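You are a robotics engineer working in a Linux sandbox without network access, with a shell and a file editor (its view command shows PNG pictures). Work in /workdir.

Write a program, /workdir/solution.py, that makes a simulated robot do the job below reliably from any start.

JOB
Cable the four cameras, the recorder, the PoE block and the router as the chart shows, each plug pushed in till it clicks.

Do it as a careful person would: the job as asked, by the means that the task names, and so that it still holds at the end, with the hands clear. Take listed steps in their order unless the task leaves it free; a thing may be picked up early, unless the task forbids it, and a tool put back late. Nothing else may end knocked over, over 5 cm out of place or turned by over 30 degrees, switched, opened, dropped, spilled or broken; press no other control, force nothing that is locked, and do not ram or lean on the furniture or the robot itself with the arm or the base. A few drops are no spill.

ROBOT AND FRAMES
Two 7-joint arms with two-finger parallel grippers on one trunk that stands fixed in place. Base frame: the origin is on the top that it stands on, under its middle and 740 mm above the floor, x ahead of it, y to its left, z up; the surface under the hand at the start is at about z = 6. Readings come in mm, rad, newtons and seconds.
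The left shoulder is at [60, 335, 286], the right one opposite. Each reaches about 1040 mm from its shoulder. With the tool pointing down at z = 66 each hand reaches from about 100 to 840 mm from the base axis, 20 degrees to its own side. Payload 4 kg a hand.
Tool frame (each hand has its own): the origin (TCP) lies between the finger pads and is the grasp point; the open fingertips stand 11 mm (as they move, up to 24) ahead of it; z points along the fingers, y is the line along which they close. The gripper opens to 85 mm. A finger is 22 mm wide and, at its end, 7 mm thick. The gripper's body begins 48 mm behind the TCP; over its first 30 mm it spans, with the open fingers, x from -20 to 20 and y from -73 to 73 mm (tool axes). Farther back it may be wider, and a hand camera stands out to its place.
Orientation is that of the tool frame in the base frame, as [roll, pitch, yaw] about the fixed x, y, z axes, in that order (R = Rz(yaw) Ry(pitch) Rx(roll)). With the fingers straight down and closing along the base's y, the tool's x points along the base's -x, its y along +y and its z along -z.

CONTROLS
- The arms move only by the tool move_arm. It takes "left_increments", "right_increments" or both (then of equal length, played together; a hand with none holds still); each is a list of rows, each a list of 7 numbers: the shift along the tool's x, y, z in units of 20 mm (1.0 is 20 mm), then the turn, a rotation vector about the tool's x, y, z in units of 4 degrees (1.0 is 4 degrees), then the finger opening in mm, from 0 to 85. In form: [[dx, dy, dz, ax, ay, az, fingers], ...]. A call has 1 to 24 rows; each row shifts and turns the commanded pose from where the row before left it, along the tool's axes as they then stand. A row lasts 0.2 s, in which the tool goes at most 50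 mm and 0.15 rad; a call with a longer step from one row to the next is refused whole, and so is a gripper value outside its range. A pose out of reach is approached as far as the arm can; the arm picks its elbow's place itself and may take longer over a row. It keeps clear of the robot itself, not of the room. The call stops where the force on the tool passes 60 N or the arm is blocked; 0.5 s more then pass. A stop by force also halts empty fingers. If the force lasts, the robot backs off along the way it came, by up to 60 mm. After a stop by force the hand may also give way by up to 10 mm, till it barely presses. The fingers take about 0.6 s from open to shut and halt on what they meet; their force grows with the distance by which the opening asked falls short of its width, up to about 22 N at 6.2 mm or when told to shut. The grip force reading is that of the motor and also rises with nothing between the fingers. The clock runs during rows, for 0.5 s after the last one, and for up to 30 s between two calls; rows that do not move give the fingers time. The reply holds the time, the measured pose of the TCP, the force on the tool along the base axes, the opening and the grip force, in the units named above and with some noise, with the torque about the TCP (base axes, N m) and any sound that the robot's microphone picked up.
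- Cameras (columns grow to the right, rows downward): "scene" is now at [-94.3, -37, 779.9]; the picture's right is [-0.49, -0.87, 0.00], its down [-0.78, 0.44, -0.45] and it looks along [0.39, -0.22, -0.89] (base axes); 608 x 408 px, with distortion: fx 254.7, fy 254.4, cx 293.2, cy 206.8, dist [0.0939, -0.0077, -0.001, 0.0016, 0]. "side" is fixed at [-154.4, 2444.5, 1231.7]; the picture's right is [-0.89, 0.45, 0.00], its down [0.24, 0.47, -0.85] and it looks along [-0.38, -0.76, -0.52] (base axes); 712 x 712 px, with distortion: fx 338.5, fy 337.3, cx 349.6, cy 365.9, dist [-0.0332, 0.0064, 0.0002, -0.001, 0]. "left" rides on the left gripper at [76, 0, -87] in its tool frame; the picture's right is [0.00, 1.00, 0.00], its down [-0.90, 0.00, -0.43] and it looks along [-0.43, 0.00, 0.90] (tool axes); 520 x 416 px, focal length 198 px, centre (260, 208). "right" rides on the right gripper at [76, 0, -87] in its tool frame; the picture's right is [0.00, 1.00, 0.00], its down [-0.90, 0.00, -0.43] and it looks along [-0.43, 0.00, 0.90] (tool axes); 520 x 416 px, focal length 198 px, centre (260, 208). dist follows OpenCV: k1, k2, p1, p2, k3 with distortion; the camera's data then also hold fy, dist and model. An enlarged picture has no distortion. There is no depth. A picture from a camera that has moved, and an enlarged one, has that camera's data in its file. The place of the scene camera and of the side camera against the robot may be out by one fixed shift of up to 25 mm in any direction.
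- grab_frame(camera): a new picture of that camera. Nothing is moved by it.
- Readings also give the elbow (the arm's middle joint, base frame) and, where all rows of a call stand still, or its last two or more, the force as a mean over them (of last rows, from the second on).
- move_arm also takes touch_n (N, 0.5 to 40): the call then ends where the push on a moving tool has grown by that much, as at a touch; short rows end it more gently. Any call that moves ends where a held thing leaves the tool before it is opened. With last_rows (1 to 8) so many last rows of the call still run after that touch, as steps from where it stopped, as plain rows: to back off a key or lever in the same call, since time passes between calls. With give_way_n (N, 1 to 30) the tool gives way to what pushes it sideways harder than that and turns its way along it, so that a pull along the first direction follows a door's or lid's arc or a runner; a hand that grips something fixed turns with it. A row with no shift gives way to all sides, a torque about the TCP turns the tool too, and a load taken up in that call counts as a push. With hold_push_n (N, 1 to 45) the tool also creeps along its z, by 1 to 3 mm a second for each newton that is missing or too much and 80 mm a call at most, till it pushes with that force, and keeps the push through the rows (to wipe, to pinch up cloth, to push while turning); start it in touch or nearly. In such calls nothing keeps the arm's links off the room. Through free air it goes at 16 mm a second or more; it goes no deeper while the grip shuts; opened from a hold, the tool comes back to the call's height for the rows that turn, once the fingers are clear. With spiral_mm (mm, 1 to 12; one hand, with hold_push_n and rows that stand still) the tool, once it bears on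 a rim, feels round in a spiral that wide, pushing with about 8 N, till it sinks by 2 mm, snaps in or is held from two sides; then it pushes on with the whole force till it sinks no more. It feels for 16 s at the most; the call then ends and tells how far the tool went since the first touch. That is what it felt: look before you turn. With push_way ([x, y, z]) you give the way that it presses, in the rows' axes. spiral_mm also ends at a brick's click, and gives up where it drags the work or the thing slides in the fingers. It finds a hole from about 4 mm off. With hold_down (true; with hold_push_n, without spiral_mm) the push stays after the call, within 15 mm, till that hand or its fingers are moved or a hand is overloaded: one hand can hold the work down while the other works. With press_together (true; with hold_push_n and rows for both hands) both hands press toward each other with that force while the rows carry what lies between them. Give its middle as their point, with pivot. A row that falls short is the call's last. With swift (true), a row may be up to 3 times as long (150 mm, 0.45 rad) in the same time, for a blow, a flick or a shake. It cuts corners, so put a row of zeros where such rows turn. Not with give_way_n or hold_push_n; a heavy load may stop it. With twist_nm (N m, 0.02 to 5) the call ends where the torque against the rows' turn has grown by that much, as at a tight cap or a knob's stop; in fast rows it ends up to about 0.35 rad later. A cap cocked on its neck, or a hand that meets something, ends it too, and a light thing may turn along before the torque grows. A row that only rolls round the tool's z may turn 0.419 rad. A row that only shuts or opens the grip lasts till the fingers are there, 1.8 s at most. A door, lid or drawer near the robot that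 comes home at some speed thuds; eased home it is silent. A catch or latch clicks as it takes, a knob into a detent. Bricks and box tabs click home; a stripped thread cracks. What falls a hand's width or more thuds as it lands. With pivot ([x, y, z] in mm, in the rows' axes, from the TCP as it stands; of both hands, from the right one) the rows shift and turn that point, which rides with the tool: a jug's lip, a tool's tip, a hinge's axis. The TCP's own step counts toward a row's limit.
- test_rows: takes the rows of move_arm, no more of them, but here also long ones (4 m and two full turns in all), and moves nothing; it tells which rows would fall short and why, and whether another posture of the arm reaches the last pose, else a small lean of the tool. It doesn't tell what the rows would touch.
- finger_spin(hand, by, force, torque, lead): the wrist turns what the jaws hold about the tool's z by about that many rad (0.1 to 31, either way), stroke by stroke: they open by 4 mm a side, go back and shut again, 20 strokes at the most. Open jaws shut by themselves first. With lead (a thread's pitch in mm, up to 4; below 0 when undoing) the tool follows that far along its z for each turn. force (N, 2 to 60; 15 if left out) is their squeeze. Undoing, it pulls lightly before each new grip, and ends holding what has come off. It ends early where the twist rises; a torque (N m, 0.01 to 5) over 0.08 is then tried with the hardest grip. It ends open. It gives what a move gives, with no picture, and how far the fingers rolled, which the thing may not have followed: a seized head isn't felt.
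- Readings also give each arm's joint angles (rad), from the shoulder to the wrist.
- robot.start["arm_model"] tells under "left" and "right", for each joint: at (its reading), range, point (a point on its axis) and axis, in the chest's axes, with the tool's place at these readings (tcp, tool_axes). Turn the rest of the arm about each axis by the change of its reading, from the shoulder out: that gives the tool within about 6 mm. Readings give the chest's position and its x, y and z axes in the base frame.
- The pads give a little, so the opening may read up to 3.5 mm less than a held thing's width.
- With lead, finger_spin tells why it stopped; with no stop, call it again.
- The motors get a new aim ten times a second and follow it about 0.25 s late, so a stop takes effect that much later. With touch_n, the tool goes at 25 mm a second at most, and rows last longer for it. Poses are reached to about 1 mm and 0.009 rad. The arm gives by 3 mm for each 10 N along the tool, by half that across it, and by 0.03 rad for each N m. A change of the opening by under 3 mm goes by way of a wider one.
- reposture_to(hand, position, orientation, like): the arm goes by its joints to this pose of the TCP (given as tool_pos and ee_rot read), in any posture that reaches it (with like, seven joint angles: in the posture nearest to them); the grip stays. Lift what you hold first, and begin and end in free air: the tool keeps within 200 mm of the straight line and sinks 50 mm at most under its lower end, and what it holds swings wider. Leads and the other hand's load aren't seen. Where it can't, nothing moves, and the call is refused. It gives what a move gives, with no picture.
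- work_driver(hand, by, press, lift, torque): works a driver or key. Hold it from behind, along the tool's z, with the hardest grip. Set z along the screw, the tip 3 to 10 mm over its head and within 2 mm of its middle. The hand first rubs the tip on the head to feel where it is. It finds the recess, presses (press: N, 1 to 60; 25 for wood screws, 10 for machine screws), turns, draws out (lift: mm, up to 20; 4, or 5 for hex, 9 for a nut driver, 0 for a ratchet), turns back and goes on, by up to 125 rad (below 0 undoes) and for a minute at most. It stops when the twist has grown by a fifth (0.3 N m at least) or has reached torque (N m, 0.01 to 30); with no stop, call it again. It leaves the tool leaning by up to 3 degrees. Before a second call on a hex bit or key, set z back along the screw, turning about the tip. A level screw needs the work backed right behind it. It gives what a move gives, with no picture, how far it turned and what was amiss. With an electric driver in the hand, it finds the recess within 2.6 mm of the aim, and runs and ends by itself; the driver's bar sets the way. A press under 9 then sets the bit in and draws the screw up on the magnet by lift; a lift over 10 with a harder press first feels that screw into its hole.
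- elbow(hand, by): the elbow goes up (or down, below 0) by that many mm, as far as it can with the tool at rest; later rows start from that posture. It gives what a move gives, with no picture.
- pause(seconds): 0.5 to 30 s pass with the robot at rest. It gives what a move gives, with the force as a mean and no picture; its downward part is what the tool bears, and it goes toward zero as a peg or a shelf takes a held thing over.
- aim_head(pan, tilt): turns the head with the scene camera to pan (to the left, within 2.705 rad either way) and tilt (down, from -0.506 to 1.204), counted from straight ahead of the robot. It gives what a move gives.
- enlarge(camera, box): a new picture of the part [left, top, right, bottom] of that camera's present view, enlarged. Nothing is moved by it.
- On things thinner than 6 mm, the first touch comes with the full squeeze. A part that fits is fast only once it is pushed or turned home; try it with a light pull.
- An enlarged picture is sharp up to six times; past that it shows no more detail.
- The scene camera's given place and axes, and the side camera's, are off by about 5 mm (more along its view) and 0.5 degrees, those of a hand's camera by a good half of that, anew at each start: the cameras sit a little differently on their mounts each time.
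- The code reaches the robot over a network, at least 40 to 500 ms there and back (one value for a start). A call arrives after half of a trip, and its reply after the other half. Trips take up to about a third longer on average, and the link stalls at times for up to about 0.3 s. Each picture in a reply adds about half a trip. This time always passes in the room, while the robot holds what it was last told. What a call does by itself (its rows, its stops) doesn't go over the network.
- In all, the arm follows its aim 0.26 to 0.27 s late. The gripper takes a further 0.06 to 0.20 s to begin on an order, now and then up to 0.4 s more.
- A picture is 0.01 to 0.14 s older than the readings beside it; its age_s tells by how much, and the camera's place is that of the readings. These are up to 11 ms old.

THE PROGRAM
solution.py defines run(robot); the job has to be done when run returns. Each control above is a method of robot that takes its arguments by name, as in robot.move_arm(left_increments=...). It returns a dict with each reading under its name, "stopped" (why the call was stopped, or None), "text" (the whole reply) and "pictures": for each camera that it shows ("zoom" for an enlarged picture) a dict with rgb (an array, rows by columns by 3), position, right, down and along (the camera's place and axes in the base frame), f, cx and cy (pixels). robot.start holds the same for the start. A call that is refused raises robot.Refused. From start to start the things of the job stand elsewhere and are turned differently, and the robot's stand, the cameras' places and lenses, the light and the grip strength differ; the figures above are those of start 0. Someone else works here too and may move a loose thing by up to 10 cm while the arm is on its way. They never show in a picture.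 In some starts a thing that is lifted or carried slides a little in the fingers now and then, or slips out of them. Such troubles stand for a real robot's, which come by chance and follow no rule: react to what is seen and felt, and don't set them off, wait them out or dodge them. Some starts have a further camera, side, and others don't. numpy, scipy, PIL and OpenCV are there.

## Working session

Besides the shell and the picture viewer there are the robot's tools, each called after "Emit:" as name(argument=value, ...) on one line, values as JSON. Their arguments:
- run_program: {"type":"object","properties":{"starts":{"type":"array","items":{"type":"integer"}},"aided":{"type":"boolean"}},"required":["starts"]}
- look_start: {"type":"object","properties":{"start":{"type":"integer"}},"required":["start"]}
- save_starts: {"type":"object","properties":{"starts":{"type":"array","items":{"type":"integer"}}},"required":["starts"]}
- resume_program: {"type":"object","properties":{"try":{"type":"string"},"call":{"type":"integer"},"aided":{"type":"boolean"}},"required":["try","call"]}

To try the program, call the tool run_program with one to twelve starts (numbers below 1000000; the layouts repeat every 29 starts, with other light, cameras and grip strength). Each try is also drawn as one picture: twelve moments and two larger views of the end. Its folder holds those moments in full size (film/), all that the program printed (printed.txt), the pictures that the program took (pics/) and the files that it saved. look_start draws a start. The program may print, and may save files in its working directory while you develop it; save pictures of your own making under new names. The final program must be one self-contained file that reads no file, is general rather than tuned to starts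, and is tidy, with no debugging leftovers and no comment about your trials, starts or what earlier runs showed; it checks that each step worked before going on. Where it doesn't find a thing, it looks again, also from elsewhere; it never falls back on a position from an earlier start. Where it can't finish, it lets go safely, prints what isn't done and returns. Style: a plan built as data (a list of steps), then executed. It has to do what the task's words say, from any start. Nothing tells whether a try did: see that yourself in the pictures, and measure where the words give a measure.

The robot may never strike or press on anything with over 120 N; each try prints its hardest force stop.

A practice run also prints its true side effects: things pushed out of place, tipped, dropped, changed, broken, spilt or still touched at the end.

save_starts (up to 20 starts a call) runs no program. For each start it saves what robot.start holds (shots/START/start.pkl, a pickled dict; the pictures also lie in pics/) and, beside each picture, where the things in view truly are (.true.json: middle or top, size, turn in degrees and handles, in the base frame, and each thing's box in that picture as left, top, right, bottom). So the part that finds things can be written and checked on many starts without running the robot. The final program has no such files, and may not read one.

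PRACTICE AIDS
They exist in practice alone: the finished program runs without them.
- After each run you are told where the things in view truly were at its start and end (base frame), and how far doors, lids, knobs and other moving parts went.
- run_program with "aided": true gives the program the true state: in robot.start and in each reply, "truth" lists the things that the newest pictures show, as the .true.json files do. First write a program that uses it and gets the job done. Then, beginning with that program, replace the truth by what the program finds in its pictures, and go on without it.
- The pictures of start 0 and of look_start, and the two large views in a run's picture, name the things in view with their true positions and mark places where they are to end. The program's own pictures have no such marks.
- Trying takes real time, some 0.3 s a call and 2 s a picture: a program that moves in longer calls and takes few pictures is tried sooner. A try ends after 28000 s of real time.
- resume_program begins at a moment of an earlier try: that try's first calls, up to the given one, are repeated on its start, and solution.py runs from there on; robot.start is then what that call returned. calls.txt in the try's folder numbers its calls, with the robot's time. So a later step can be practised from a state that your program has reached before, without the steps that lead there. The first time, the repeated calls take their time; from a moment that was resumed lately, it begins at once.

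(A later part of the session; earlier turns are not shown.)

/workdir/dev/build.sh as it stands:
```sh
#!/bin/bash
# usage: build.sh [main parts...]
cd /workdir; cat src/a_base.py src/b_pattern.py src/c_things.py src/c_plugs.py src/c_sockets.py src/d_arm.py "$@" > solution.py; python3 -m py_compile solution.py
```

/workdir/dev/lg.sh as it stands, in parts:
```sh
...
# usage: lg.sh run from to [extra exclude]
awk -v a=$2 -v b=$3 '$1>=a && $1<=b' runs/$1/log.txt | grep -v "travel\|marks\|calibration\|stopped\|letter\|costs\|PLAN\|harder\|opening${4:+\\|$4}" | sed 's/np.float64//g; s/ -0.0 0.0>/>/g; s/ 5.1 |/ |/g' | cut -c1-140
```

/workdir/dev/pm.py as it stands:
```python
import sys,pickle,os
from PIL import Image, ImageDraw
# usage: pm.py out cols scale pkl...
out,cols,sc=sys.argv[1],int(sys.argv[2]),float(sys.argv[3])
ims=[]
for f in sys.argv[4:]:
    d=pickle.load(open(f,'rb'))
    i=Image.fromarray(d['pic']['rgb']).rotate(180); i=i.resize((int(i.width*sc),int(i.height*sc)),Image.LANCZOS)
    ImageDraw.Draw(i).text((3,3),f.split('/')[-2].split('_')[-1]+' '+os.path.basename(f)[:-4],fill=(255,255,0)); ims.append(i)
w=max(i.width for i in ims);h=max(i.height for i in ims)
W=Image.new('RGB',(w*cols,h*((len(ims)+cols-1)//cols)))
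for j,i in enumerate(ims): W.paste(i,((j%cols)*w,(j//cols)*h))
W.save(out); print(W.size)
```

```bash
cd /workdir; f() { sed 's/np.float64//g; s/ -0.0 0.0>/>/g; s/the force on the tool changed by as much as was asked; the c//' | cut -c1-140; }; for s in 4 13 17 19; do echo == $s; sed -n '/ near </,$p' runs/022_start$s/log.txt | grep -v "travel\|letter\|#" | f; done; echo == 23; tail -9 runs/022_start23/log.txt | f;  echo == 14; grep -v "#\|travel" runs/022_start14/log.txt | head -22 | f; grep -c TROUBLE runs/022_*/log.txt
```

```text
== 4
 119.7 near <142.4 89.1 17.1 | 5.6 6.4 -3.2> 0.78
 125.6 take left 20.8 [-0.47, -0.21, -0.33] [-0.7, 0.1, 0.9]
 127.7 up15 <142.0 89.3 31.6 | 5.7 0.1 0.1> [0.6, 0.4, 0.2] 20.8
 130.2 up35 <142.5 88.9 51.4 | 5.6 0.1 0.1> [0.2, 0.0, -0.9] 20.8
 132.7 up55 <141.6 90.0 72.4 | 5.6 0.1 0.1> [0.2, 0.1, -0.8] 20.8
 135.5 fw2 <115.6 85.0 65.4 | 4.2 0.1 0.0> [-0.4, 0.4, -1.4] 20.8
 138.2 fw4 <88.7 81.6 58.8 | 3.3 -0.1 0.1> [0.5, -0.5, -0.6] 20.8
 141.1 fw6 <61.6 78.3 51.8 | 2.3 -0.2 -0.1> [1.6, 0.4, -0.7] 20.8
 143.2    HEARD thud
 143.2    stopped left the held thing left the tool; the commanded pose is now the  <461.2 76.6 69.9 | -179.0 9.9 180.0> [-0.1, 0.1, 0.3]
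 144.2 fw8 <35.4 73.7 44.7 | 1.1 0.1 0.0> [-0.4, -0.5, -0.3] 0.3
 146.9 fw10 <7.9 69.9 38.4 | 0.1 0.1 -0.1> [-0.3, 0.4, -0.1] 0.3
 150.2 height 7.3
 150.2 down <7.7 69.8 7.3 | 0.1 0.1 -0.1> [0.4, 0.6, 0.2] 0.3
 154.5 leant <7.8 69.9 7.5 | 0.0 0.0 -0.0> [-0.6, 0.2, -0.4] 0.3
 157.7 time: 157.7
left_tool_pos: [447.0, 72.5, 26.2]
left_ee_rot: 
 157.7 pushed <8.3 69.1 3.3 | 0.0 0.1 0.0> [-4.2, 3.1, 20.8] 0.3
 158.9 still <8.3 69.1 3.3 | -0.1 0.2 0.0> [-3.1, 3.6, 21.0] 0.3
 160.4 plus1 <8.4 69.4 3.3 | -0.1 0.3 0.2> [-2.8, 5.0, 19.6] 0.3
== 13
  59.1 near <146.5 89.1 8.7 | -0.4 1.0 -0.4> 0.81
  66.0 take left 20.8 [0.38, 0.56, 0.48] [-0.1, 0.2, 0.6]
  68.7 up15 <146.6 89.0 23.6 | -0.6 -0.3 -0.2> [-0.8, -1.0, 0.1] 20.8
  71.8 up35 <146.3 88.8 43.3 | -0.5 0.1 -0.1> [0.2, 0.1, -0.6] 20.8
  75.0 up55 <146.2 88.9 63.5 | -0.5 0.1 -0.1> [-0.4, 0.0, -1.3] 20.8
  78.5 fw2 <119.9 85.4 58.3 | -0.5 -0.0 -0.1> [0.0, 0.2, 0.0] 20.8
  81.9 fw4 <92.1 81.6 53.9 | 0.1 -0.1 0.1> [1.3, -0.3, -0.5] 20.8
  85.4 fw6 <64.1 78.0 48.4 | 0.1 -0.2 0.1> [2.3, 1.6, 0.1] 20.8
  88.9 fw8 <42.1 75.8 44.0 | 0.1 -0.8 0.5> [10.5, 4.4, -2.8] 20.8
  91.5    HEARD thud
  92.6 fw10 <1.7 68.3 39.4 | 0.0 1.0 -0.4> [1.6, 0.8, -0.3] 22.2
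  96.3    stopped left  <377.9 171.1 40.3 | -179.9 9.0 -179.5> [0.5, -0.7, -0.1]
  96.3 height 14.74
  96.3 down <1.3 68.1 14.5 | 0.0 1.0 -0.5> [0.5, -0.7, -0.1] 22.2
 101.0 leant <1.7 68.3 14.5 | 0.0 0.9 -0.4> [2.6, -0.7, 2.0] 21.3
 104.6 time: 104.6
left_tool_pos: [390.1, 169.2, 35.7]
left_ee_rot:
 104.6 pushed <0.7 67.3 11.9 | -0.0 1.4 -0.3> [-1.4, -1.0, 20.5] 20.5
 106.3 still <1.0 67.3 11.8 | -0.0 1.2 -0.3> [0.6, 0.1, 18.7] 20.5
 108.3 plus1 <1.2 67.1 11.8 | 0.0 1.2 -0.5> [2.4, -0.5, 16.5] 20.5
== 17
  71.7 near <145.3 87.6 9.9 | 11.1 1.4 1.5> 0.81
  77.8 take left 21.0 [-0.25, -0.52, 0.18] [-1.2, -0.2, 1.1]
  80.2 up15 <145.6 87.6 23.4 | 10.9 0.1 -0.2> [0.6, -0.1, -1.2] 21.0
  83.0 up35 <146.3 87.2 43.4 | 10.9 0.1 -0.2> [-0.4, 0.0, 0.1] 21.0
  85.8 up55 <145.6 87.0 63.6 | 11.3 0.1 -0.2> [0.3, -0.2, -0.9] 21.0
  88.8 fw2 <118.3 83.8 58.2 | 9.2 -0.0 -0.1> [0.5, 0.6, -0.4] 21.0
  91.9 fw4 <91.2 81.3 54.1 | 6.7 -0.0 -0.2> [0.9, 0.6, -1.0] 21.0
  94.9 fw6 <63.8 78.1 48.2 | 4.3 -0.1 0.1> [2.6, 1.3, -0.7] 21.0
  98.0 fw8 <36.0 74.8 43.7 | 2.4 0.2 0.1> [-0.1, -0.8, -0.9] 21.0
 101.0 fw10 <8.1 70.2 38.0 | 0.1 0.1 0.1> [0.5, -0.5, -0.6] 21.0
 102.5    stopped left  <384.1 72.5 59.5 | -179.9 10.0 179.9> [0.7, -0.2, 0.5]
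 102.5 height 33.98
 102.5 down <9.0 69.4 33.6 | 0.1 -0.0 0.1> [0.7, -0.2, 0.5] 21.0
 106.9 leant <8.2 69.9 33.6 | 0.0> [2.7, -0.4, 4.6] 21.0
 110.2 time: 110.2
left_tool_pos: [395.6, 71.6, 48.3]
left_ee_rot: 
 110.2 pushed <6.8 68.7 22.1 | 0.1 0.2 -0.1> [-0.5, -0.3, 12.8] 21.0
 111.7 still <6.8 68.7 22.1 | 0.1 0.2 -0.1> [-1.2, -0.2, 13.8] 21.0
 113.4 plus1 <6.9 68.8 22.1 | 0.3 0.2 -0.0> [-0.3, -0.3, 9.6] 21.0
== 19
  54.4 near <146.8 90.2 10.6 | 0.3 2.4 -1.3> 0.77
  60.7 take left 21.3 [-1.49, 0.22, 0.97] [0.1, 0.1, 0.1]
  63.1 up15 <146.6 90.0 26.3 | 0.1 -0.1 -0.2> [0.5, 0.3, 0.0] 21.3
  65.8 up35 <146.5 89.9 45.2 | 0.1 -0.1 -0.2> [-0.3, -1.2, -0.1] 21.3
  68.6 up55 <146.1 89.6 65.4 | 0.1 -0.1 -0.2> [0.0, -0.1, 0.1] 21.3
  71.6 fw2 <118.5 87.0 60.8 | 0.2 0.3 0.3> [0.7, -0.3, -0.5] 21.3
  74.7 fw4 <90.5 82.9 55.5 | 0.2 0.2 -0.1> [0.5, 0.1, -0.3] 21.3
  77.7 fw6 <64.0 79.3 50.3 | 0.2 0.2 -0.1> [0.4, 0.3, 0.7] 21.3
  80.8 fw8 <36.5 74.5 43.8 | 0.2 0.2 -0.1> [0.1, 1.1, -0.2] 21.3
  83.8 fw10 <7.0 69.8 38.2 | -0.0 -0.0 -0.1> [0.2, 0.2, -0.5] 21.3
  87.4    stopped left  <432.3 222.3 36.8 | 180.0 10.0 -179.9> [-1.0, -0.5, 0.8]
  87.4 height 10.53
  87.4 down <8.0 69.2 10.4 | -0.0 -0.0 -0.1> [-1.0, -0.5, 0.8] 21.3
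  91.8 leant <7.8 69.8 10.4 | -0.0 -0.0 -0.0> [1.6, 0.5, 3.0] 20.7
  95.1 time: 95.1
left_tool_pos: [446.1, 221.5, 34.5]
left_ee_rot: 
  95.1 pushed <7.9 69.1 9.7 | -0.1 0.4 -0.0> [-2.6, 1.4, 19.7] 20.7
  96.5 still <8.1 68.9 9.6 | -0.1 0.4 -0.0> [-1.5, 0.7, 18.5] 20.7
  98.2 plus1 <8.3 68.8 9.6 | -0.0 0.4 -0.1> [-1.5, 1.0, 17.8] 20.7
== 23
  52.9    travel left <510.0 242.9 190.3 | 180.0 -0.0 180.0> margin 39.99
  56.0 #11 sockets
  56.0 socket <102.6 86.0 8.3 | 0.5> 0.78
  56.0 letter 5.179999828338623 3.7799999713897705 3.8399999141693115
  56.0 socket <148.5 89.8 8.3 | 8.1> 0.78
  56.0 letter 5.309999942779541 3.859999895095825 5.28000020980835
  56.0 other <102.6 86.0 8.3 | 0.5>
  56.0    travel left <574.4 244.4 78.9 | -171.8 10.0 180.0> margin 15.12
  58.5    stopped left the force on the tool passed its limit at 60 N (the readings <576.7 241.8 100.5 | -172.2 9.7 -179.7> [0.5, 0.1, -0.4]
== 14
   0.0 row <411.5 53.0 0.0 | -0.1>
  21.5 marks <423.1 48.7 0.0 | 0.3> 0.55 3
  21.5 marks <419.5 50.7 0.0 | 0.8> 0.52 3
  21.5 marks <421.7 46.8 0.0 | 0.7> 0.52 3
  21.5 marks <425.2 45.0 0.0 | 0.4> 0.5 3
  21.5 marks <423.2 42.8 0.0 | 0.2> 0.52 3
  21.5 calibration [0.92, 10.01, -0.96, 1.95, 0.78, 0.14, 424.74, 51.04, 0.04, 0.26] 3.32
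  21.5 marks <425.7 51.9 0.0 | 0.3> 0.56 2
  21.5 marks <426.4 50.3 0.0 | -0.3> 0.56 4
  21.5 marks <426.3 50.3 0.0 | 0.2> 0.57 2
  21.5 marks <425.4 49.6 0.0 | 0.8> 0.48 2
  21.5 marks <425.8 48.0 0.0 | 0.2> 0.45 0
  21.5 calibration [0.68, 10.58, -2.9, 2.08, 0.8, -0.14, 424.67, 50.69, 0.06, 0.32] 1.96
  21.5 marks <425.4 50.7 0.1 | 0.6> 0.51 2
  21.5 marks <425.5 49.9 0.1 | 0.3> 0.6 3
  21.5 marks <425.6 48.9 0.1 | 0.5> 0.51 0
  21.5 marks <425.3 49.1 0.1 | 0.9> 0.47 1
  21.5 marks <425.1 51.3 0.1 | -0.2> 0.51 4
  21.5 calibration [3.83, 3.03, -6.23, -0.17, -0.04, 0.09, 425.1, 51.74, -0.02, -0.21] 0.46
  21.5 TROUBLE the recorder's marks weren't seen well
  33.2 row <410.8 54.3 0.0 | 0.2>
  55.6 marks <423.2 49.2 0.0 | 0.3> 0.54 3
runs/022_start13/log.txt:0
runs/022_start14/log.txt:3
runs/022_start17/log.txt:0
runs/022_start19/log.txt:0
runs/022_start23/log.txt:0
runs/022_start4/log.txt:2
```

```bash
cd /workdir/runs; L=""; for s in 4 13 17 19; do for n in near up55 fw4 fw6 fw8 down; do L="$L $(ls 022_start$s/*_$n.pkl)"; done; done; python3 ../dev/pm.py ../v/a.png 6 0.52 $L
```

```text
(1620, 864)
```

View /workdir/v/a.png

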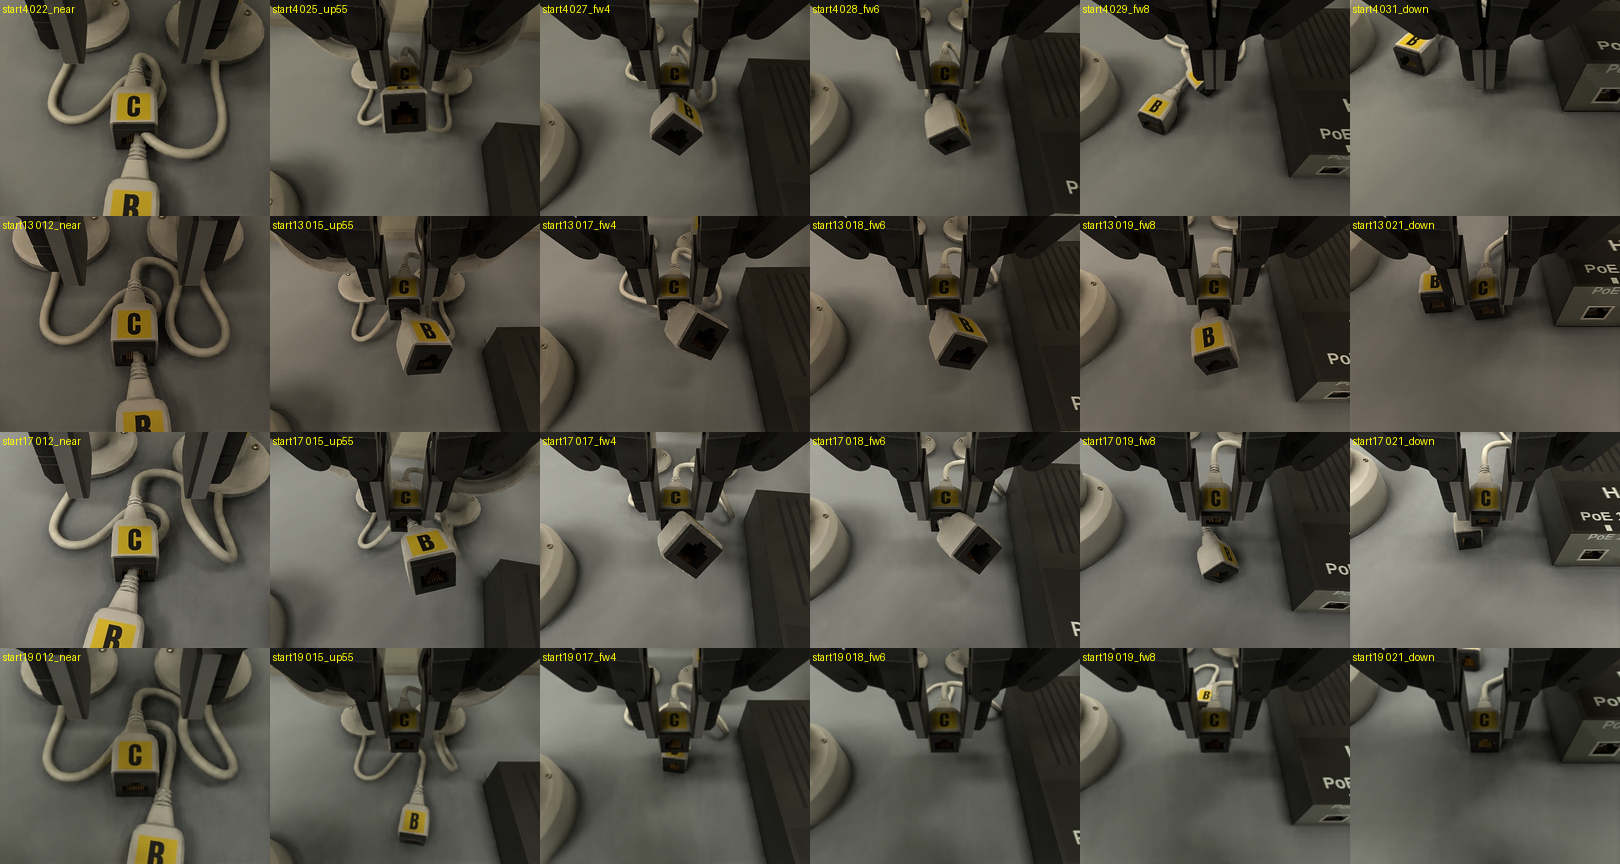

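```bash
cd /workdir; wc -l src/*.py; cat dev/b.sh
```

```text
  253 src/a_base.py
  124 src/b_pattern.py
   94 src/c_plugs.py
   50 src/c_sockets.py
  100 src/c_things.py
  231 src/d_arm.py
   72 src/e_scene.py
  180 src/f_holds.py
  518 src/g_job.py
   11 src/y_dev.py
   26 src/z_exp.py
   23 src/z_survey.py
 1682 total
#!/bin/bash
cd /workdir; dev/build.sh src/e_scene.py src/f_holds.py src/g_job.py "$@" && python3 dev/lint.py
```

```bash
cd /workdir; cat src/a_base.py src/b_pattern.py src/c_things.py
```

```text
"""Cables four cameras, a recorder, a PoE block and a router with six patch leads.

The hand cameras find everything. Lengths are in mm and, unless said otherwise, angles in degrees.
A thing's own frame has x along the way a plug goes in, y to the left and z up.
"""
import itertools
import pickle  #dev
import re
import time  #dev
from collections import namedtuple

import cv2
import numpy as np
from scipy import ndimage
from scipy.optimize import least_squares
from scipy.spatial.transform import Rotation

X, Y, Z = np.eye(3)
DOWN = np.diag([-1.0, 1.0, -1.0])
LOG = []  #dev
def note(*a):  #dev
    with open('log.txt', 'a') as f:  #dev
        print('%6.1f' % (LOG[0].reply['time'] if LOG else 0), *[np.round(x, 2).tolist() if isinstance(x, (np.ndarray, float, np.floating)) else x for x in a], file=f)  #dev

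def keep(view, name, **more):  #dev
    keep.n = getattr(keep, 'n', 0) + 1  #dev
    note('#%d' % keep.n, name)  #dev
    row = LOG[0].row  #dev
    pickle.dump(dict(view.kept, row=row and (row.p, row.R), truth=LOG[0].reply.get('truth'), time=LOG[0].reply['time'], **more), open('%03d_%s.pkl' % (keep.n, name.replace(' ', '')), 'wb'))  #dev


class Trouble(Exception):
    """A step didn't work; the plan may try it again."""


# ---------------------------------------------------------------- geometry

def turn(axis, degrees):
    return Rotation.from_rotvec(np.radians(degrees) * np.asarray(axis, float)).as_matrix()


def angle_of(R):
    return np.degrees(np.arccos(np.clip((np.trace(R) - 1) / 2, -1, 1)))


def wrapped(degrees):
    return (degrees + 180) % 360 - 180


class Pose:
    def __init__(self, p=(0, 0, 0), R=np.eye(3)):
        self.p, self.R = np.array(p, float), R
    def __repr__(self):  #dev
        return '<%.1f %.1f %.1f | %.1f %.1f %.1f>' % (*self.p, *self.angles)  #dev

    @staticmethod
    def at(p, heading=0.0, dip=0.0, roll=0.0):
        return Pose(p, Rotation.from_euler('ZYX', [heading, dip, roll], degrees=True).as_matrix())

    @property
    def angles(self):
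        """Heading, dip (nose down) and roll."""
        R = self.R
        return np.degrees([np.arctan2(R[1, 0], R[0, 0]), -np.arcsin(np.clip(R[2, 0], -1, 1)),
                           np.arctan2(R[2, 1], R[2, 2])])

    @property
    def heading(self):
        return self.angles[0]

    def __mul__(self, other):
        return Pose(self.p + self.R @ other.p, self.R @ other.R)

    def __call__(self, points):
        return self.p + np.asarray(points, float) @ self.R.T

    def inverse(self):
        return Pose(-self.R.T @ self.p, self.R.T)

    def moved(self, x=0.0, y=0.0, z=0.0):
        """Shifted along the base's axes."""
        return Pose(self.p + [x, y, z], self.R)

    def ahead(self, x=0.0, y=0.0, z=0.0):
        """Shifted along its own axes."""
        return Pose(self([x, y, z]), self.R)

    def at_height(self, z):
        return self.moved(z=z - self.p[2])

    def level(self):
        return Pose.at(self.p, self.heading)

    def between(self, goal, part):
        swing = Rotation.from_matrix(self.R.T @ goal.R).as_rotvec()
        return Pose(self.p + (goal.p - self.p) * part, self.R @ Rotation.from_rotvec(swing * part).as_matrix())

    def nearest_towards(self, goal, pose):
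        """The pose on the line to the goal that is nearest to the given one."""
        way = goal.p - self.p
        return self.between(goal, (pose.p - self.p) @ way / max(way @ way, 1e-6))

    def towards(self, goal, mm, degrees):
        """Even steps to the goal, none longer than mm or degrees."""
        swing = Rotation.from_matrix(self.R.T @ goal.R).as_rotvec()
        n = int(np.ceil(max(np.linalg.norm(goal.p - self.p) / mm, np.degrees(np.linalg.norm(swing)) / degrees, 1e-6)))
        parts = np.arange(1, n + 1) / n
        turns = Rotation.from_rotvec(np.outer(parts, swing)).as_matrix()
        return [Pose(self.p + (goal.p - self.p) * u, self.R @ r) for u, r in zip(parts, turns)]


def hand_at(p, heading=0.0, lean=0.0):
    """The fingers point down, or by lean along the heading; the camera trails behind them."""
    return Pose(p, turn(Z, heading) @ turn(Y, -lean) @ DOWN)


class Chain:
    """An arm's kinematics, from the robot's own model of it."""

    def __init__(self, model, chest):
        self.at = np.array(model['at'])
        self.low, self.high = np.array(model['range']).T
        self.axes = np.array(model['axis'], float)
        self.axes /= np.linalg.norm(self.axes, axis=1)[:, None]
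        self.points = np.vstack([model['point'], model['tcp']]) + chest
        self.tool = Rotation.from_matrix(np.array(model['tool_axes']).T).as_matrix()
        points, axes, upright = self.forward(np.zeros(7))
        self.signs, self.upright = np.sign(axes.sum(1)), upright.R
        self.shoulder = np.append(points[0, :2], points[1, 2])
        self.lengths = np.diff(points[1::2, 2])

    def forward(self, q):
        """The joints' points and axes, and the tool's pose."""
        R, t, points, axes = np.eye(3), np.zeros(3), [], []
        turns = Rotation.from_rotvec(self.axes * (q - self.at)[:, None]).as_matrix()
        for axis, point, r in zip(self.axes, self.points, turns):
            points.append(R @ point + t)
            axes.append(R @ axis)
            t, R = t + R @ (point - r @ point), R @ r
        points.append(R @ self.points[7] + t)
        return np.array(points), np.array(axes), Pose(points[7], R @ self.tool)

    def posture(self, pose, swivel, flipped):
        """Joint angles for a pose, with the elbow swung from its top by swivel; None out of reach."""
        upper, fore, hand = self.lengths
        aim = pose.p.copy()
        for _ in range(3):
            wrist = aim - pose.R[:, 2] * hand - self.shoulder
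            span = np.linalg.norm(wrist)
            bend = (span ** 2 - upper ** 2 - fore ** 2) / (2 * upper * fore)
            if abs(bend) > 0.99:
                return None
            way = wrist / span
            up = turn(way, swivel) @ (Z - way * way[2]) / np.hypot(*way[:2])
            along = (span ** 2 + upper ** 2 - fore ** 2) / (2 * span * upper)
            elbow = way * along + up * np.sqrt(1 - along ** 2)
            q = [np.arctan2(elbow[1], elbow[0]), np.arccos(elbow[2])]
            frame = Rotation.from_euler('ZY', q).as_matrix()
            q += [np.arctan2(wrist @ frame[:, 1], wrist @ frame[:, 0]), np.arccos(bend)]
            M = (frame @ Rotation.from_euler('ZY', q[2:]).as_matrix()).T @ pose.R @ self.upright.T
            q += [np.arctan2(M[1, 2], M[0, 2]), np.arccos(np.clip(M[2, 2], -1, 1)), np.arctan2(M[2, 1], -M[2, 0])]
            if flipped:
                q[4:] = q[4] + np.pi, -q[5], q[6] + np.pi
            q = np.radians(wrapped(np.degrees(q) * self.signs))
            aim += pose.p - self.forward(q)[2].p
        return q

    def follow(self, q, route):
        """The postures that the arm passes through when its tool goes along the route."""
        points, axes, tool = self.forward(q)
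        last = tool
        for goal in route:
            for step in last.towards(goal, 20, 6):
                for _ in range(2):
                    J = np.vstack([np.cross(axes, points[7] - points[:7]).T / 1000, axes.T])
                    miss = np.append((step.p - tool.p) / 1000, Rotation.from_matrix(step.R @ tool.R.T).as_rotvec())
                    q = q + J.T @ np.linalg.solve(J @ J.T + 1e-5 * np.eye(6), miss)
                    points, axes, tool = self.forward(q)
                yield q, points, tool, np.linalg.norm(step.p - tool.p)
            last = goal


# ---------------------------------------------------------------- pictures

CAMERA = Pose([76, 0, -87], np.array([[0, 1, 0], [-0.9028, 0, -0.43], [-0.43, 0, 0.9028]]).T)


def fingertips(opening):
    """How far the fingertips stand ahead of the tool's origin."""
    return 24.5 - 13.5 * (opening / 85) ** 2


class View:
    """A hand camera's picture, placed in the base frame."""

    def __init__(self, picture, opening, correction=Pose(), shift=np.zeros(3)):
        axes = np.array([picture['right'], picture['down'], picture['along']], float).T
        self.given = Pose(picture['position'], Rotation.from_matrix(axes).as_matrix())
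        self.camera = self.given.moved(*shift) * correction
        self.tool = self.given.moved(*shift) * CAMERA.inverse()
        self.picture, self.rgb, self.opening, self.blurred = picture, picture['rgb'], opening, {}
        self.kept = dict(pic=picture, opening=opening, corr=(correction.p, correction.R), shift=shift)  #dev
        self.f, self.centre = picture['f'], np.array([picture['cx'], picture['cy']]) - 0.5

    def project(self, points):
        seen = (points - self.camera.p) @ self.camera.R
        return seen[..., :2] / np.maximum(seen[..., 2:], 1.0) * self.f + self.centre

    def cast(self, point, z):
        """Where a point seems to lie on the level z."""
        ray = point - self.camera.p
        return self.camera.p + ray * (z - self.camera.p[2]) / ray[2]

    def sample(self, image, points):
        uv = self.project(points).astype(np.float32)
        return cv2.remap(image, uv[..., 0], uv[..., 1], cv2.INTER_LINEAR, borderMode=cv2.BORDER_REPLICATE)

    def shows(self, points):
        """Which points lie in the picture and aren't behind the fingers."""
        uv = self.project(points)
        shown = (uv > 0).all(-1) & (uv < np.array(self.rgb.shape[1::-1]) - 1).all(-1)
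        eye = self.tool.inverse()(self.camera.p)
        ray = self.tool.inverse()(points) - eye
        for side in (11.0, -11.0):
            part = (side - eye[0]) / np.minimum(ray[..., 0], -1e-6)
            behind_tip = fingertips(self.opening) + 1 - (eye[2] + part * ray[..., 2])
            beside = np.abs(eye[1] + part * ray[..., 1]) - self.opening / 2
            shown &= (part > 1) | (behind_tip < 0) | (beside > 10 + behind_tip) | ((beside < -1) & (behind_tip < 55))
        return shown

    def logs(self, blur=0.0):
        """Logarithms of red, green and blue: their differences don't depend on the light."""
        blur = round(blur, 1)
        if blur not in self.blurred:
            image = self.rgb.astype(np.float32)
            self.blurred[blur] = np.log((cv2.GaussianBlur(image, (0, 0), blur) if blur else image) + 10)
        return self.blurred[blur]


class Plan:
    """A picture of a level as seen from above: rows run along x, columns along y."""

    def __init__(self, low, high, z, grain):
        self.low, self.grain = np.array(low, float), grain
        x, y = np.meshgrid(np.arange(low[0], high[0], grain), np.arange(low[1], high[1], grain), indexing='ij')
        self.points = np.stack([x, y, np.full_like(x, z)], -1)

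    def value(self, image, points):
        cells = (np.asarray(points)[..., :2] - self.low) / self.grain
        return ndimage.map_coordinates(image.astype(np.float32), np.moveaxis(cells, -1, 0), order=1)

    def of(self, view):
        return view.sample(view.logs(), self.points), view.shows(self.points)


def grid(x, y):
    """Level points, 1 mm apart, over the two ranges."""
    return np.stack(np.meshgrid(np.arange(*x), np.arange(*y), [0]), -1).reshape(-1, 3)


BRIGHT = np.array([1.0, 1.0, 1.0]) / 3
YELLOW = np.array([0.5, 0.5, -1.0])
BLUE = np.array([-1.0, 0.0, 1.0])


class Pattern:
    """The edges of a thing, each with the change of colour that one expects when crossing it inwards."""

    def __init__(self):
        self.points, self.inward, self.facing, self.cues = (np.zeros((0, 3)) for _ in range(4))

    def edge(self, start, end, inward, facing, cue, spacing):
        n = max(2, round(np.linalg.norm(np.subtract(end, start)) / spacing))
        points = start + np.outer((np.arange(n) + 0.5) / n, np.subtract(end, start))
        self.points = np.vstack([self.points, points])
        self.inward = np.vstack([self.inward, np.tile(inward, (n, 1))])
        self.facing = np.vstack([self.facing, np.tile(facing, (n, 1))])
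        self.cues = np.vstack([self.cues, np.tile(cue, (n, 1))])
        return self

    def panel(self, x, y, z, cue, spacing, sides='+-lr'):
        """A rectangle on top (z is a number) or in front (x is a number); the other two are ranges.

        Its sides are l and r along y, and + and - along the other range.
        """
        on_top = np.ndim(z) == 0
        way, facing, span = (X, Z, x) if on_top else (Z, -X, z)
        level = Z * z if on_top else X * x
        for side, value, inward in (('-', span[0], way), ('+', span[1], -way)):
            if side in sides:
                self.edge(level + way * value + Y * y[0], level + way * value + Y * y[1], inward, facing, cue, spacing)
        for side, value, inward in (('r', y[0], Y), ('l', y[1], -Y)):
            if side in sides:
                self.edge(level + Y * value + way * span[0], level + Y * value + way * span[1], inward, facing, cue, spacing)
        return self

    def scores(self, views, pose, changes, gap):
        """How well the views agree, from -1 to 1, with the pose changed by each (x, y, z, roll, dip, heading)."""
        middle = self.points.mean(0)
        turns = pose.R @ Rotation.from_rotvec(np.radians(changes[:, 3:])).as_matrix()
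        middles = pose(middle + changes[:, :3])[:, None]
        total = np.zeros(len(changes))
        for view in views:
            sight = pose.inverse()(view.camera.p) - self.points
            seen = (sight * self.facing).sum(1) > 0.1 * np.linalg.norm(sight, axis=1)
            if not seen.any():
                continue
            pixel = np.linalg.norm(sight, axis=1).mean() / view.f
            image = view.logs(max(0.6, 0.5 * gap / pixel))
            inner, outer = (middles + (self.points - middle + side * gap * self.inward)[seen] @ turns.transpose(0, 2, 1)
                            for side in (1, -1))
            step = ((view.sample(image, inner) - view.sample(image, outer)) * self.cues[seen]).sum(-1)
            total += (step / (np.abs(step) + 0.2) * view.shows(inner)).mean(1)
        return total / len(views)

    def changed(self, pose, change):
        middle = self.points.mean(0)
        swing = Rotation.from_rotvec(np.radians(change[3:])).as_matrix()
        return pose * Pose(middle + change[:3] - swing @ middle, swing)

    def fit(self, views, pose, ranges, gaps, samples=320):
        """The best pose within the ranges around the given one, and its score; each gap is a finer search."""
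        random = np.random.default_rng(0)
        ranges = np.array(ranges, float)
        size = self.points.var(0)
        per_mm = np.append(np.ones(3), np.degrees(1 / np.sqrt(size.sum() - size + 1)))
        changes = random.uniform(-ranges, ranges, (samples * 5, 6))
        for gap in gaps:
            for spread in (0.8, 0.5, 0.3, 0.15):
                best = changes[np.argsort(-self.scores(views, pose, changes, gap))[:samples // 16]]
                noise = random.normal(0, np.minimum(ranges / 2, gap * per_mm) * spread, (samples, 6))
                noise[::16] = 0
                changes = np.clip(np.repeat(best, 16, 0) + noise, -ranges, ranges)
        scores = self.scores(views, pose, changes, gaps[-1])
        best = changes[np.argsort(-scores)[:12]]
        alike = (np.abs(best - best[0]) < gaps[-1] * per_mm).all(1)
        return self.changed(pose, best[alike].mean(0)), scores.max()

    def edges_seen(self, view, pose, reach):
        """For the points whose edge shows within reach: their indices, pixels, and the edge's normal in mm a pixel."""
        steps = np.linspace(-reach, reach, 25)
        lines = pose(self.points[:, None] + steps[:, None] * self.inward[:, None])
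        colours = np.exp(view.sample(view.logs(0.7), lines))
        slopes = np.gradient((colours / colours.mean(1, keepdims=True) * self.cues[:, None]).sum(-1), axis=1)
        weights = np.maximum(slopes - 0.6 * slopes.max(1, keepdims=True), 0) + 1e-9
        offsets = weights @ steps / weights.sum(1)
        sight = pose.inverse()(view.camera.p) - self.points
        good = np.flatnonzero((np.maximum(slopes, 0).sum(1) > 0.12) & (slopes.sum(1) > 0.06) & view.shows(lines[:, 12])
                              & (weights @ steps ** 2 / weights.sum(1) - offsets ** 2 < (reach / 3) ** 2)
                              & ((sight * self.facing).sum(1) > 0.1 * np.linalg.norm(sight, axis=1)))
        points = (self.points + offsets[:, None] * self.inward)[good]
        pixels = view.project(pose(points))
        along = view.project(pose(points + np.cross(self.inward, self.facing)[good])) - pixels
        normals = along[:, ::-1] * [1, -1] / np.linalg.norm(along, axis=1, keepdims=True)
        return good, pixels, normals * np.linalg.norm(sight[good], axis=1, keepdims=True) / view.f

    def refine(self, views, pose, expected, doubts, reaches=(0.9, 0.5)):
        """Lays the edges on those in the views, weighed against an expected pose with its six doubts.

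        Gives the pose, and the share of the edges that agree with it.
        """
        middle = self.points.mean(0)

        def misses(change):
            moved = self.changed(pose, change)
            off = expected.inverse() * moved
            turned = np.degrees(Rotation.from_matrix(off.R).as_rotvec())
            edges = [((view.project(moved(self.points[good])) - pixels) * normals).sum(1) / 0.2
                     for view, (good, pixels, normals) in zip(views, seen)]
            edges = np.concatenate(edges)
            return np.concatenate([np.append(off(middle) - middle, turned) / doubts, edges / (1 + edges ** 2) ** 0.25])

        for reach in reaches:
            seen = [self.edges_seen(view, pose, reach) for view in views]
            result = least_squares(misses, np.zeros(6))
            pose = self.changed(pose, result.x)
        return pose, (np.abs(result.fun[6:]) < 1).sum() / (len(self.points) * len(views))


# ---------------------------------------------------------------- the things on the bench
# The row of devices has its origin on the bench, under the recorder's port PoE 1.

RECORDER_TOP = 41.2
RECORDER_MARKS = np.array([[3.5, y, RECORDER_TOP] for y in (0, -32, -64, -96, -160)])

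ROW = (Pattern()
       .panel((0, 152), (-184, 24), RECORDER_TOP, -BRIGHT, 12)
       .panel((0, 92), (-317, -209), 34.0, BRIGHT, 10)
       .panel((0, 80), (-453, -341), 34.0, BLUE - BRIGHT, 10))

MARKS = Pattern()
for mark in RECORDER_MARKS:
    MARKS.panel((mark[0] - 2.1, mark[0] + 2.1), (mark[1] - 1.6, mark[1] + 1.6), RECORDER_TOP, BRIGHT, 1.0)

PORTS = {'camera A': (0, 204, 14.2), 'recorder PoE 1': (0, 0, 16.2), 'recorder PoE 2': (0, -32, 16.2),
         'recorder PoE 3': (0, -64, 16.2), 'recorder LAN': (0, -160, 16.2), 'router 1': (0, -232, 16.2),
         'router 2': (0, -264, 16.2), 'PoE block uplink': (0, -366, 16.2), 'PoE block 1': (0, -404, 16.2),
         'camera D': (0, -530, 14.2)}
OPENING = Pattern().panel(0, (-6.3, 6.3), (-4.1, 7.0), -BRIGHT, 1.0)

# What stands about the row and has to be kept clear of: a box's lowest and highest corner, and a radius around it.
FAR = 2000
OBSTACLES = np.array([
    (-FAR, -FAR, -FAR, FAR, -640, FAR, 0),    # side wall
    (340, -FAR, -FAR, FAR, FAR, FAR, 0),      # back wall
    (-FAR, -FAR, -FAR, FAR, FAR, 0, 0),       # bench
    (195, -520, 0, FAR, 0, 360, 0),           # chart
    (175, 18, 0, FAR, 165, 132, 0),           # bullet cameras
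    (65, 204, 0, 65, 204, 15, 43),            # dome camera A: foot, ball and port
    (65, 204, 0, 65, 204, 59, 34),
    (0, 192, 0, 30, 216, 27, 0),
    (65, -530, 0, 65, -530, 15, 43),          # dome camera D
    (65, -530, 0, 65, -530, 59, 34),
    (0, -542, 0, 30, -518, 27, 0),
    (0, -455, 0, 152, 24, 42, 0),             # recorder, router and PoE block
    (20, 385, 0, FAR, FAR, 330, 0),           # the neighbouring job's chart
], float)


def room_at(points):
    """How far points in the row's frame are from the nearest obstacle."""
    points = np.asarray(points)[..., None, :]
    outside = np.maximum(np.maximum(OBSTACLES[:, :3] - points, points - OBSTACLES[:, 3:6]), 0)
    return (np.linalg.norm(outside, axis=-1) - OBSTACLES[:, 6]).min(-1)


def find_row(views):
    """The row's pose, roughly, from wide views."""
    places = np.array([(x, y, 0, 0, 0, 0) for x in range(250, 560, 6) for y in range(-250, 360, 6)], float)
    best = places[ROW.scores(views, Pose(), places, 8.0).argmax()]
    return ROW.fit(views, Pose(best[:3]), (10, 10, 0, 0, 0, 5), (5.0, 2.5))[0]


def find_marks(view, row, slack):
    """The white marks over the recorder's ports that the view shows, and their pixels."""
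    steps = np.arange(-slack, slack + 0.1, 0.7)
    changes = np.array([(x, y, 0, 0, 0, heading) for x in steps for y in steps for heading in (-0.8, 0, 0.8)])
    best = changes[MARKS.scores([view], row, changes, 0.9).argmax()]
    pose, score = MARKS.fit([view], MARKS.changed(row, best), (1.5, 1.5, 0, 0, 0, 1), (0.8,), 96)
    marks, pixels = [], []
    for mark in RECORDER_MARKS:
        centre = pose(mark)
        for _ in range(2):
            plan = Plan(centre[:2] - 3.2, centre[:2] + 3.25, centre[2], 0.1)
            light = view.sample(view.rgb, plan.points).mean(-1)
            dark, bright = np.percentile(light, [25, 90])
            weight = np.clip((light - dark) / (bright - dark + 1), 0.3, 0.7) - 0.3 + 1e-9
            centre = np.tensordot(weight, plan.points, 2) / weight.sum()
        if bright > 2 * dark and np.linalg.norm(centre - pose(mark)) < 1.2 and view.shows(plan.points).all():
            marks.append(mark)
            pixels.append(view.project(centre))
    note('marks', pose, score, len(marks))  #dev
    return np.reshape(marks, (-1, 3)), np.reshape(pixels, (-1, 2))


def calibrate(views, row):
    """How the camera really sits on its mount, and the row's pose, from views of the recorder's marks."""
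    def unpack(v):
        return Pose(v[:3], Rotation.from_rotvec(np.radians(v[3:6])).as_matrix()), Pose.at(v[6:9], v[9])

    def misses(v):
        correction, pose = unpack(v)
        rows = [v[:3] / 3, v[3:6] / 0.3, v[8:9] / 0.2]
        for view, (marks, pixels) in zip(views, sightings):
            view.camera = view.tool * CAMERA * correction
            rows.append((view.project(pose(marks)) - pixels).ravel() / 0.2)
        return np.concatenate(rows)

    values = [0] * 6 + [*row.p, row.heading]
    for slack in (20, 6, 2):
        sightings = [find_marks(view, unpack(values)[1], slack) for view in views]
        values = least_squares(misses, values, loss='soft_l1').x
        miss = np.percentile(np.abs(misses(values)), 90) * 0.2
        note('calibration', values, miss)  #dev
    if miss > 0.8 or sum(len(marks) >= 3 for marks, _ in sightings) < len(views) - 1:
        raise Trouble("the recorder's marks weren't seen well")
    return unpack(values)
```

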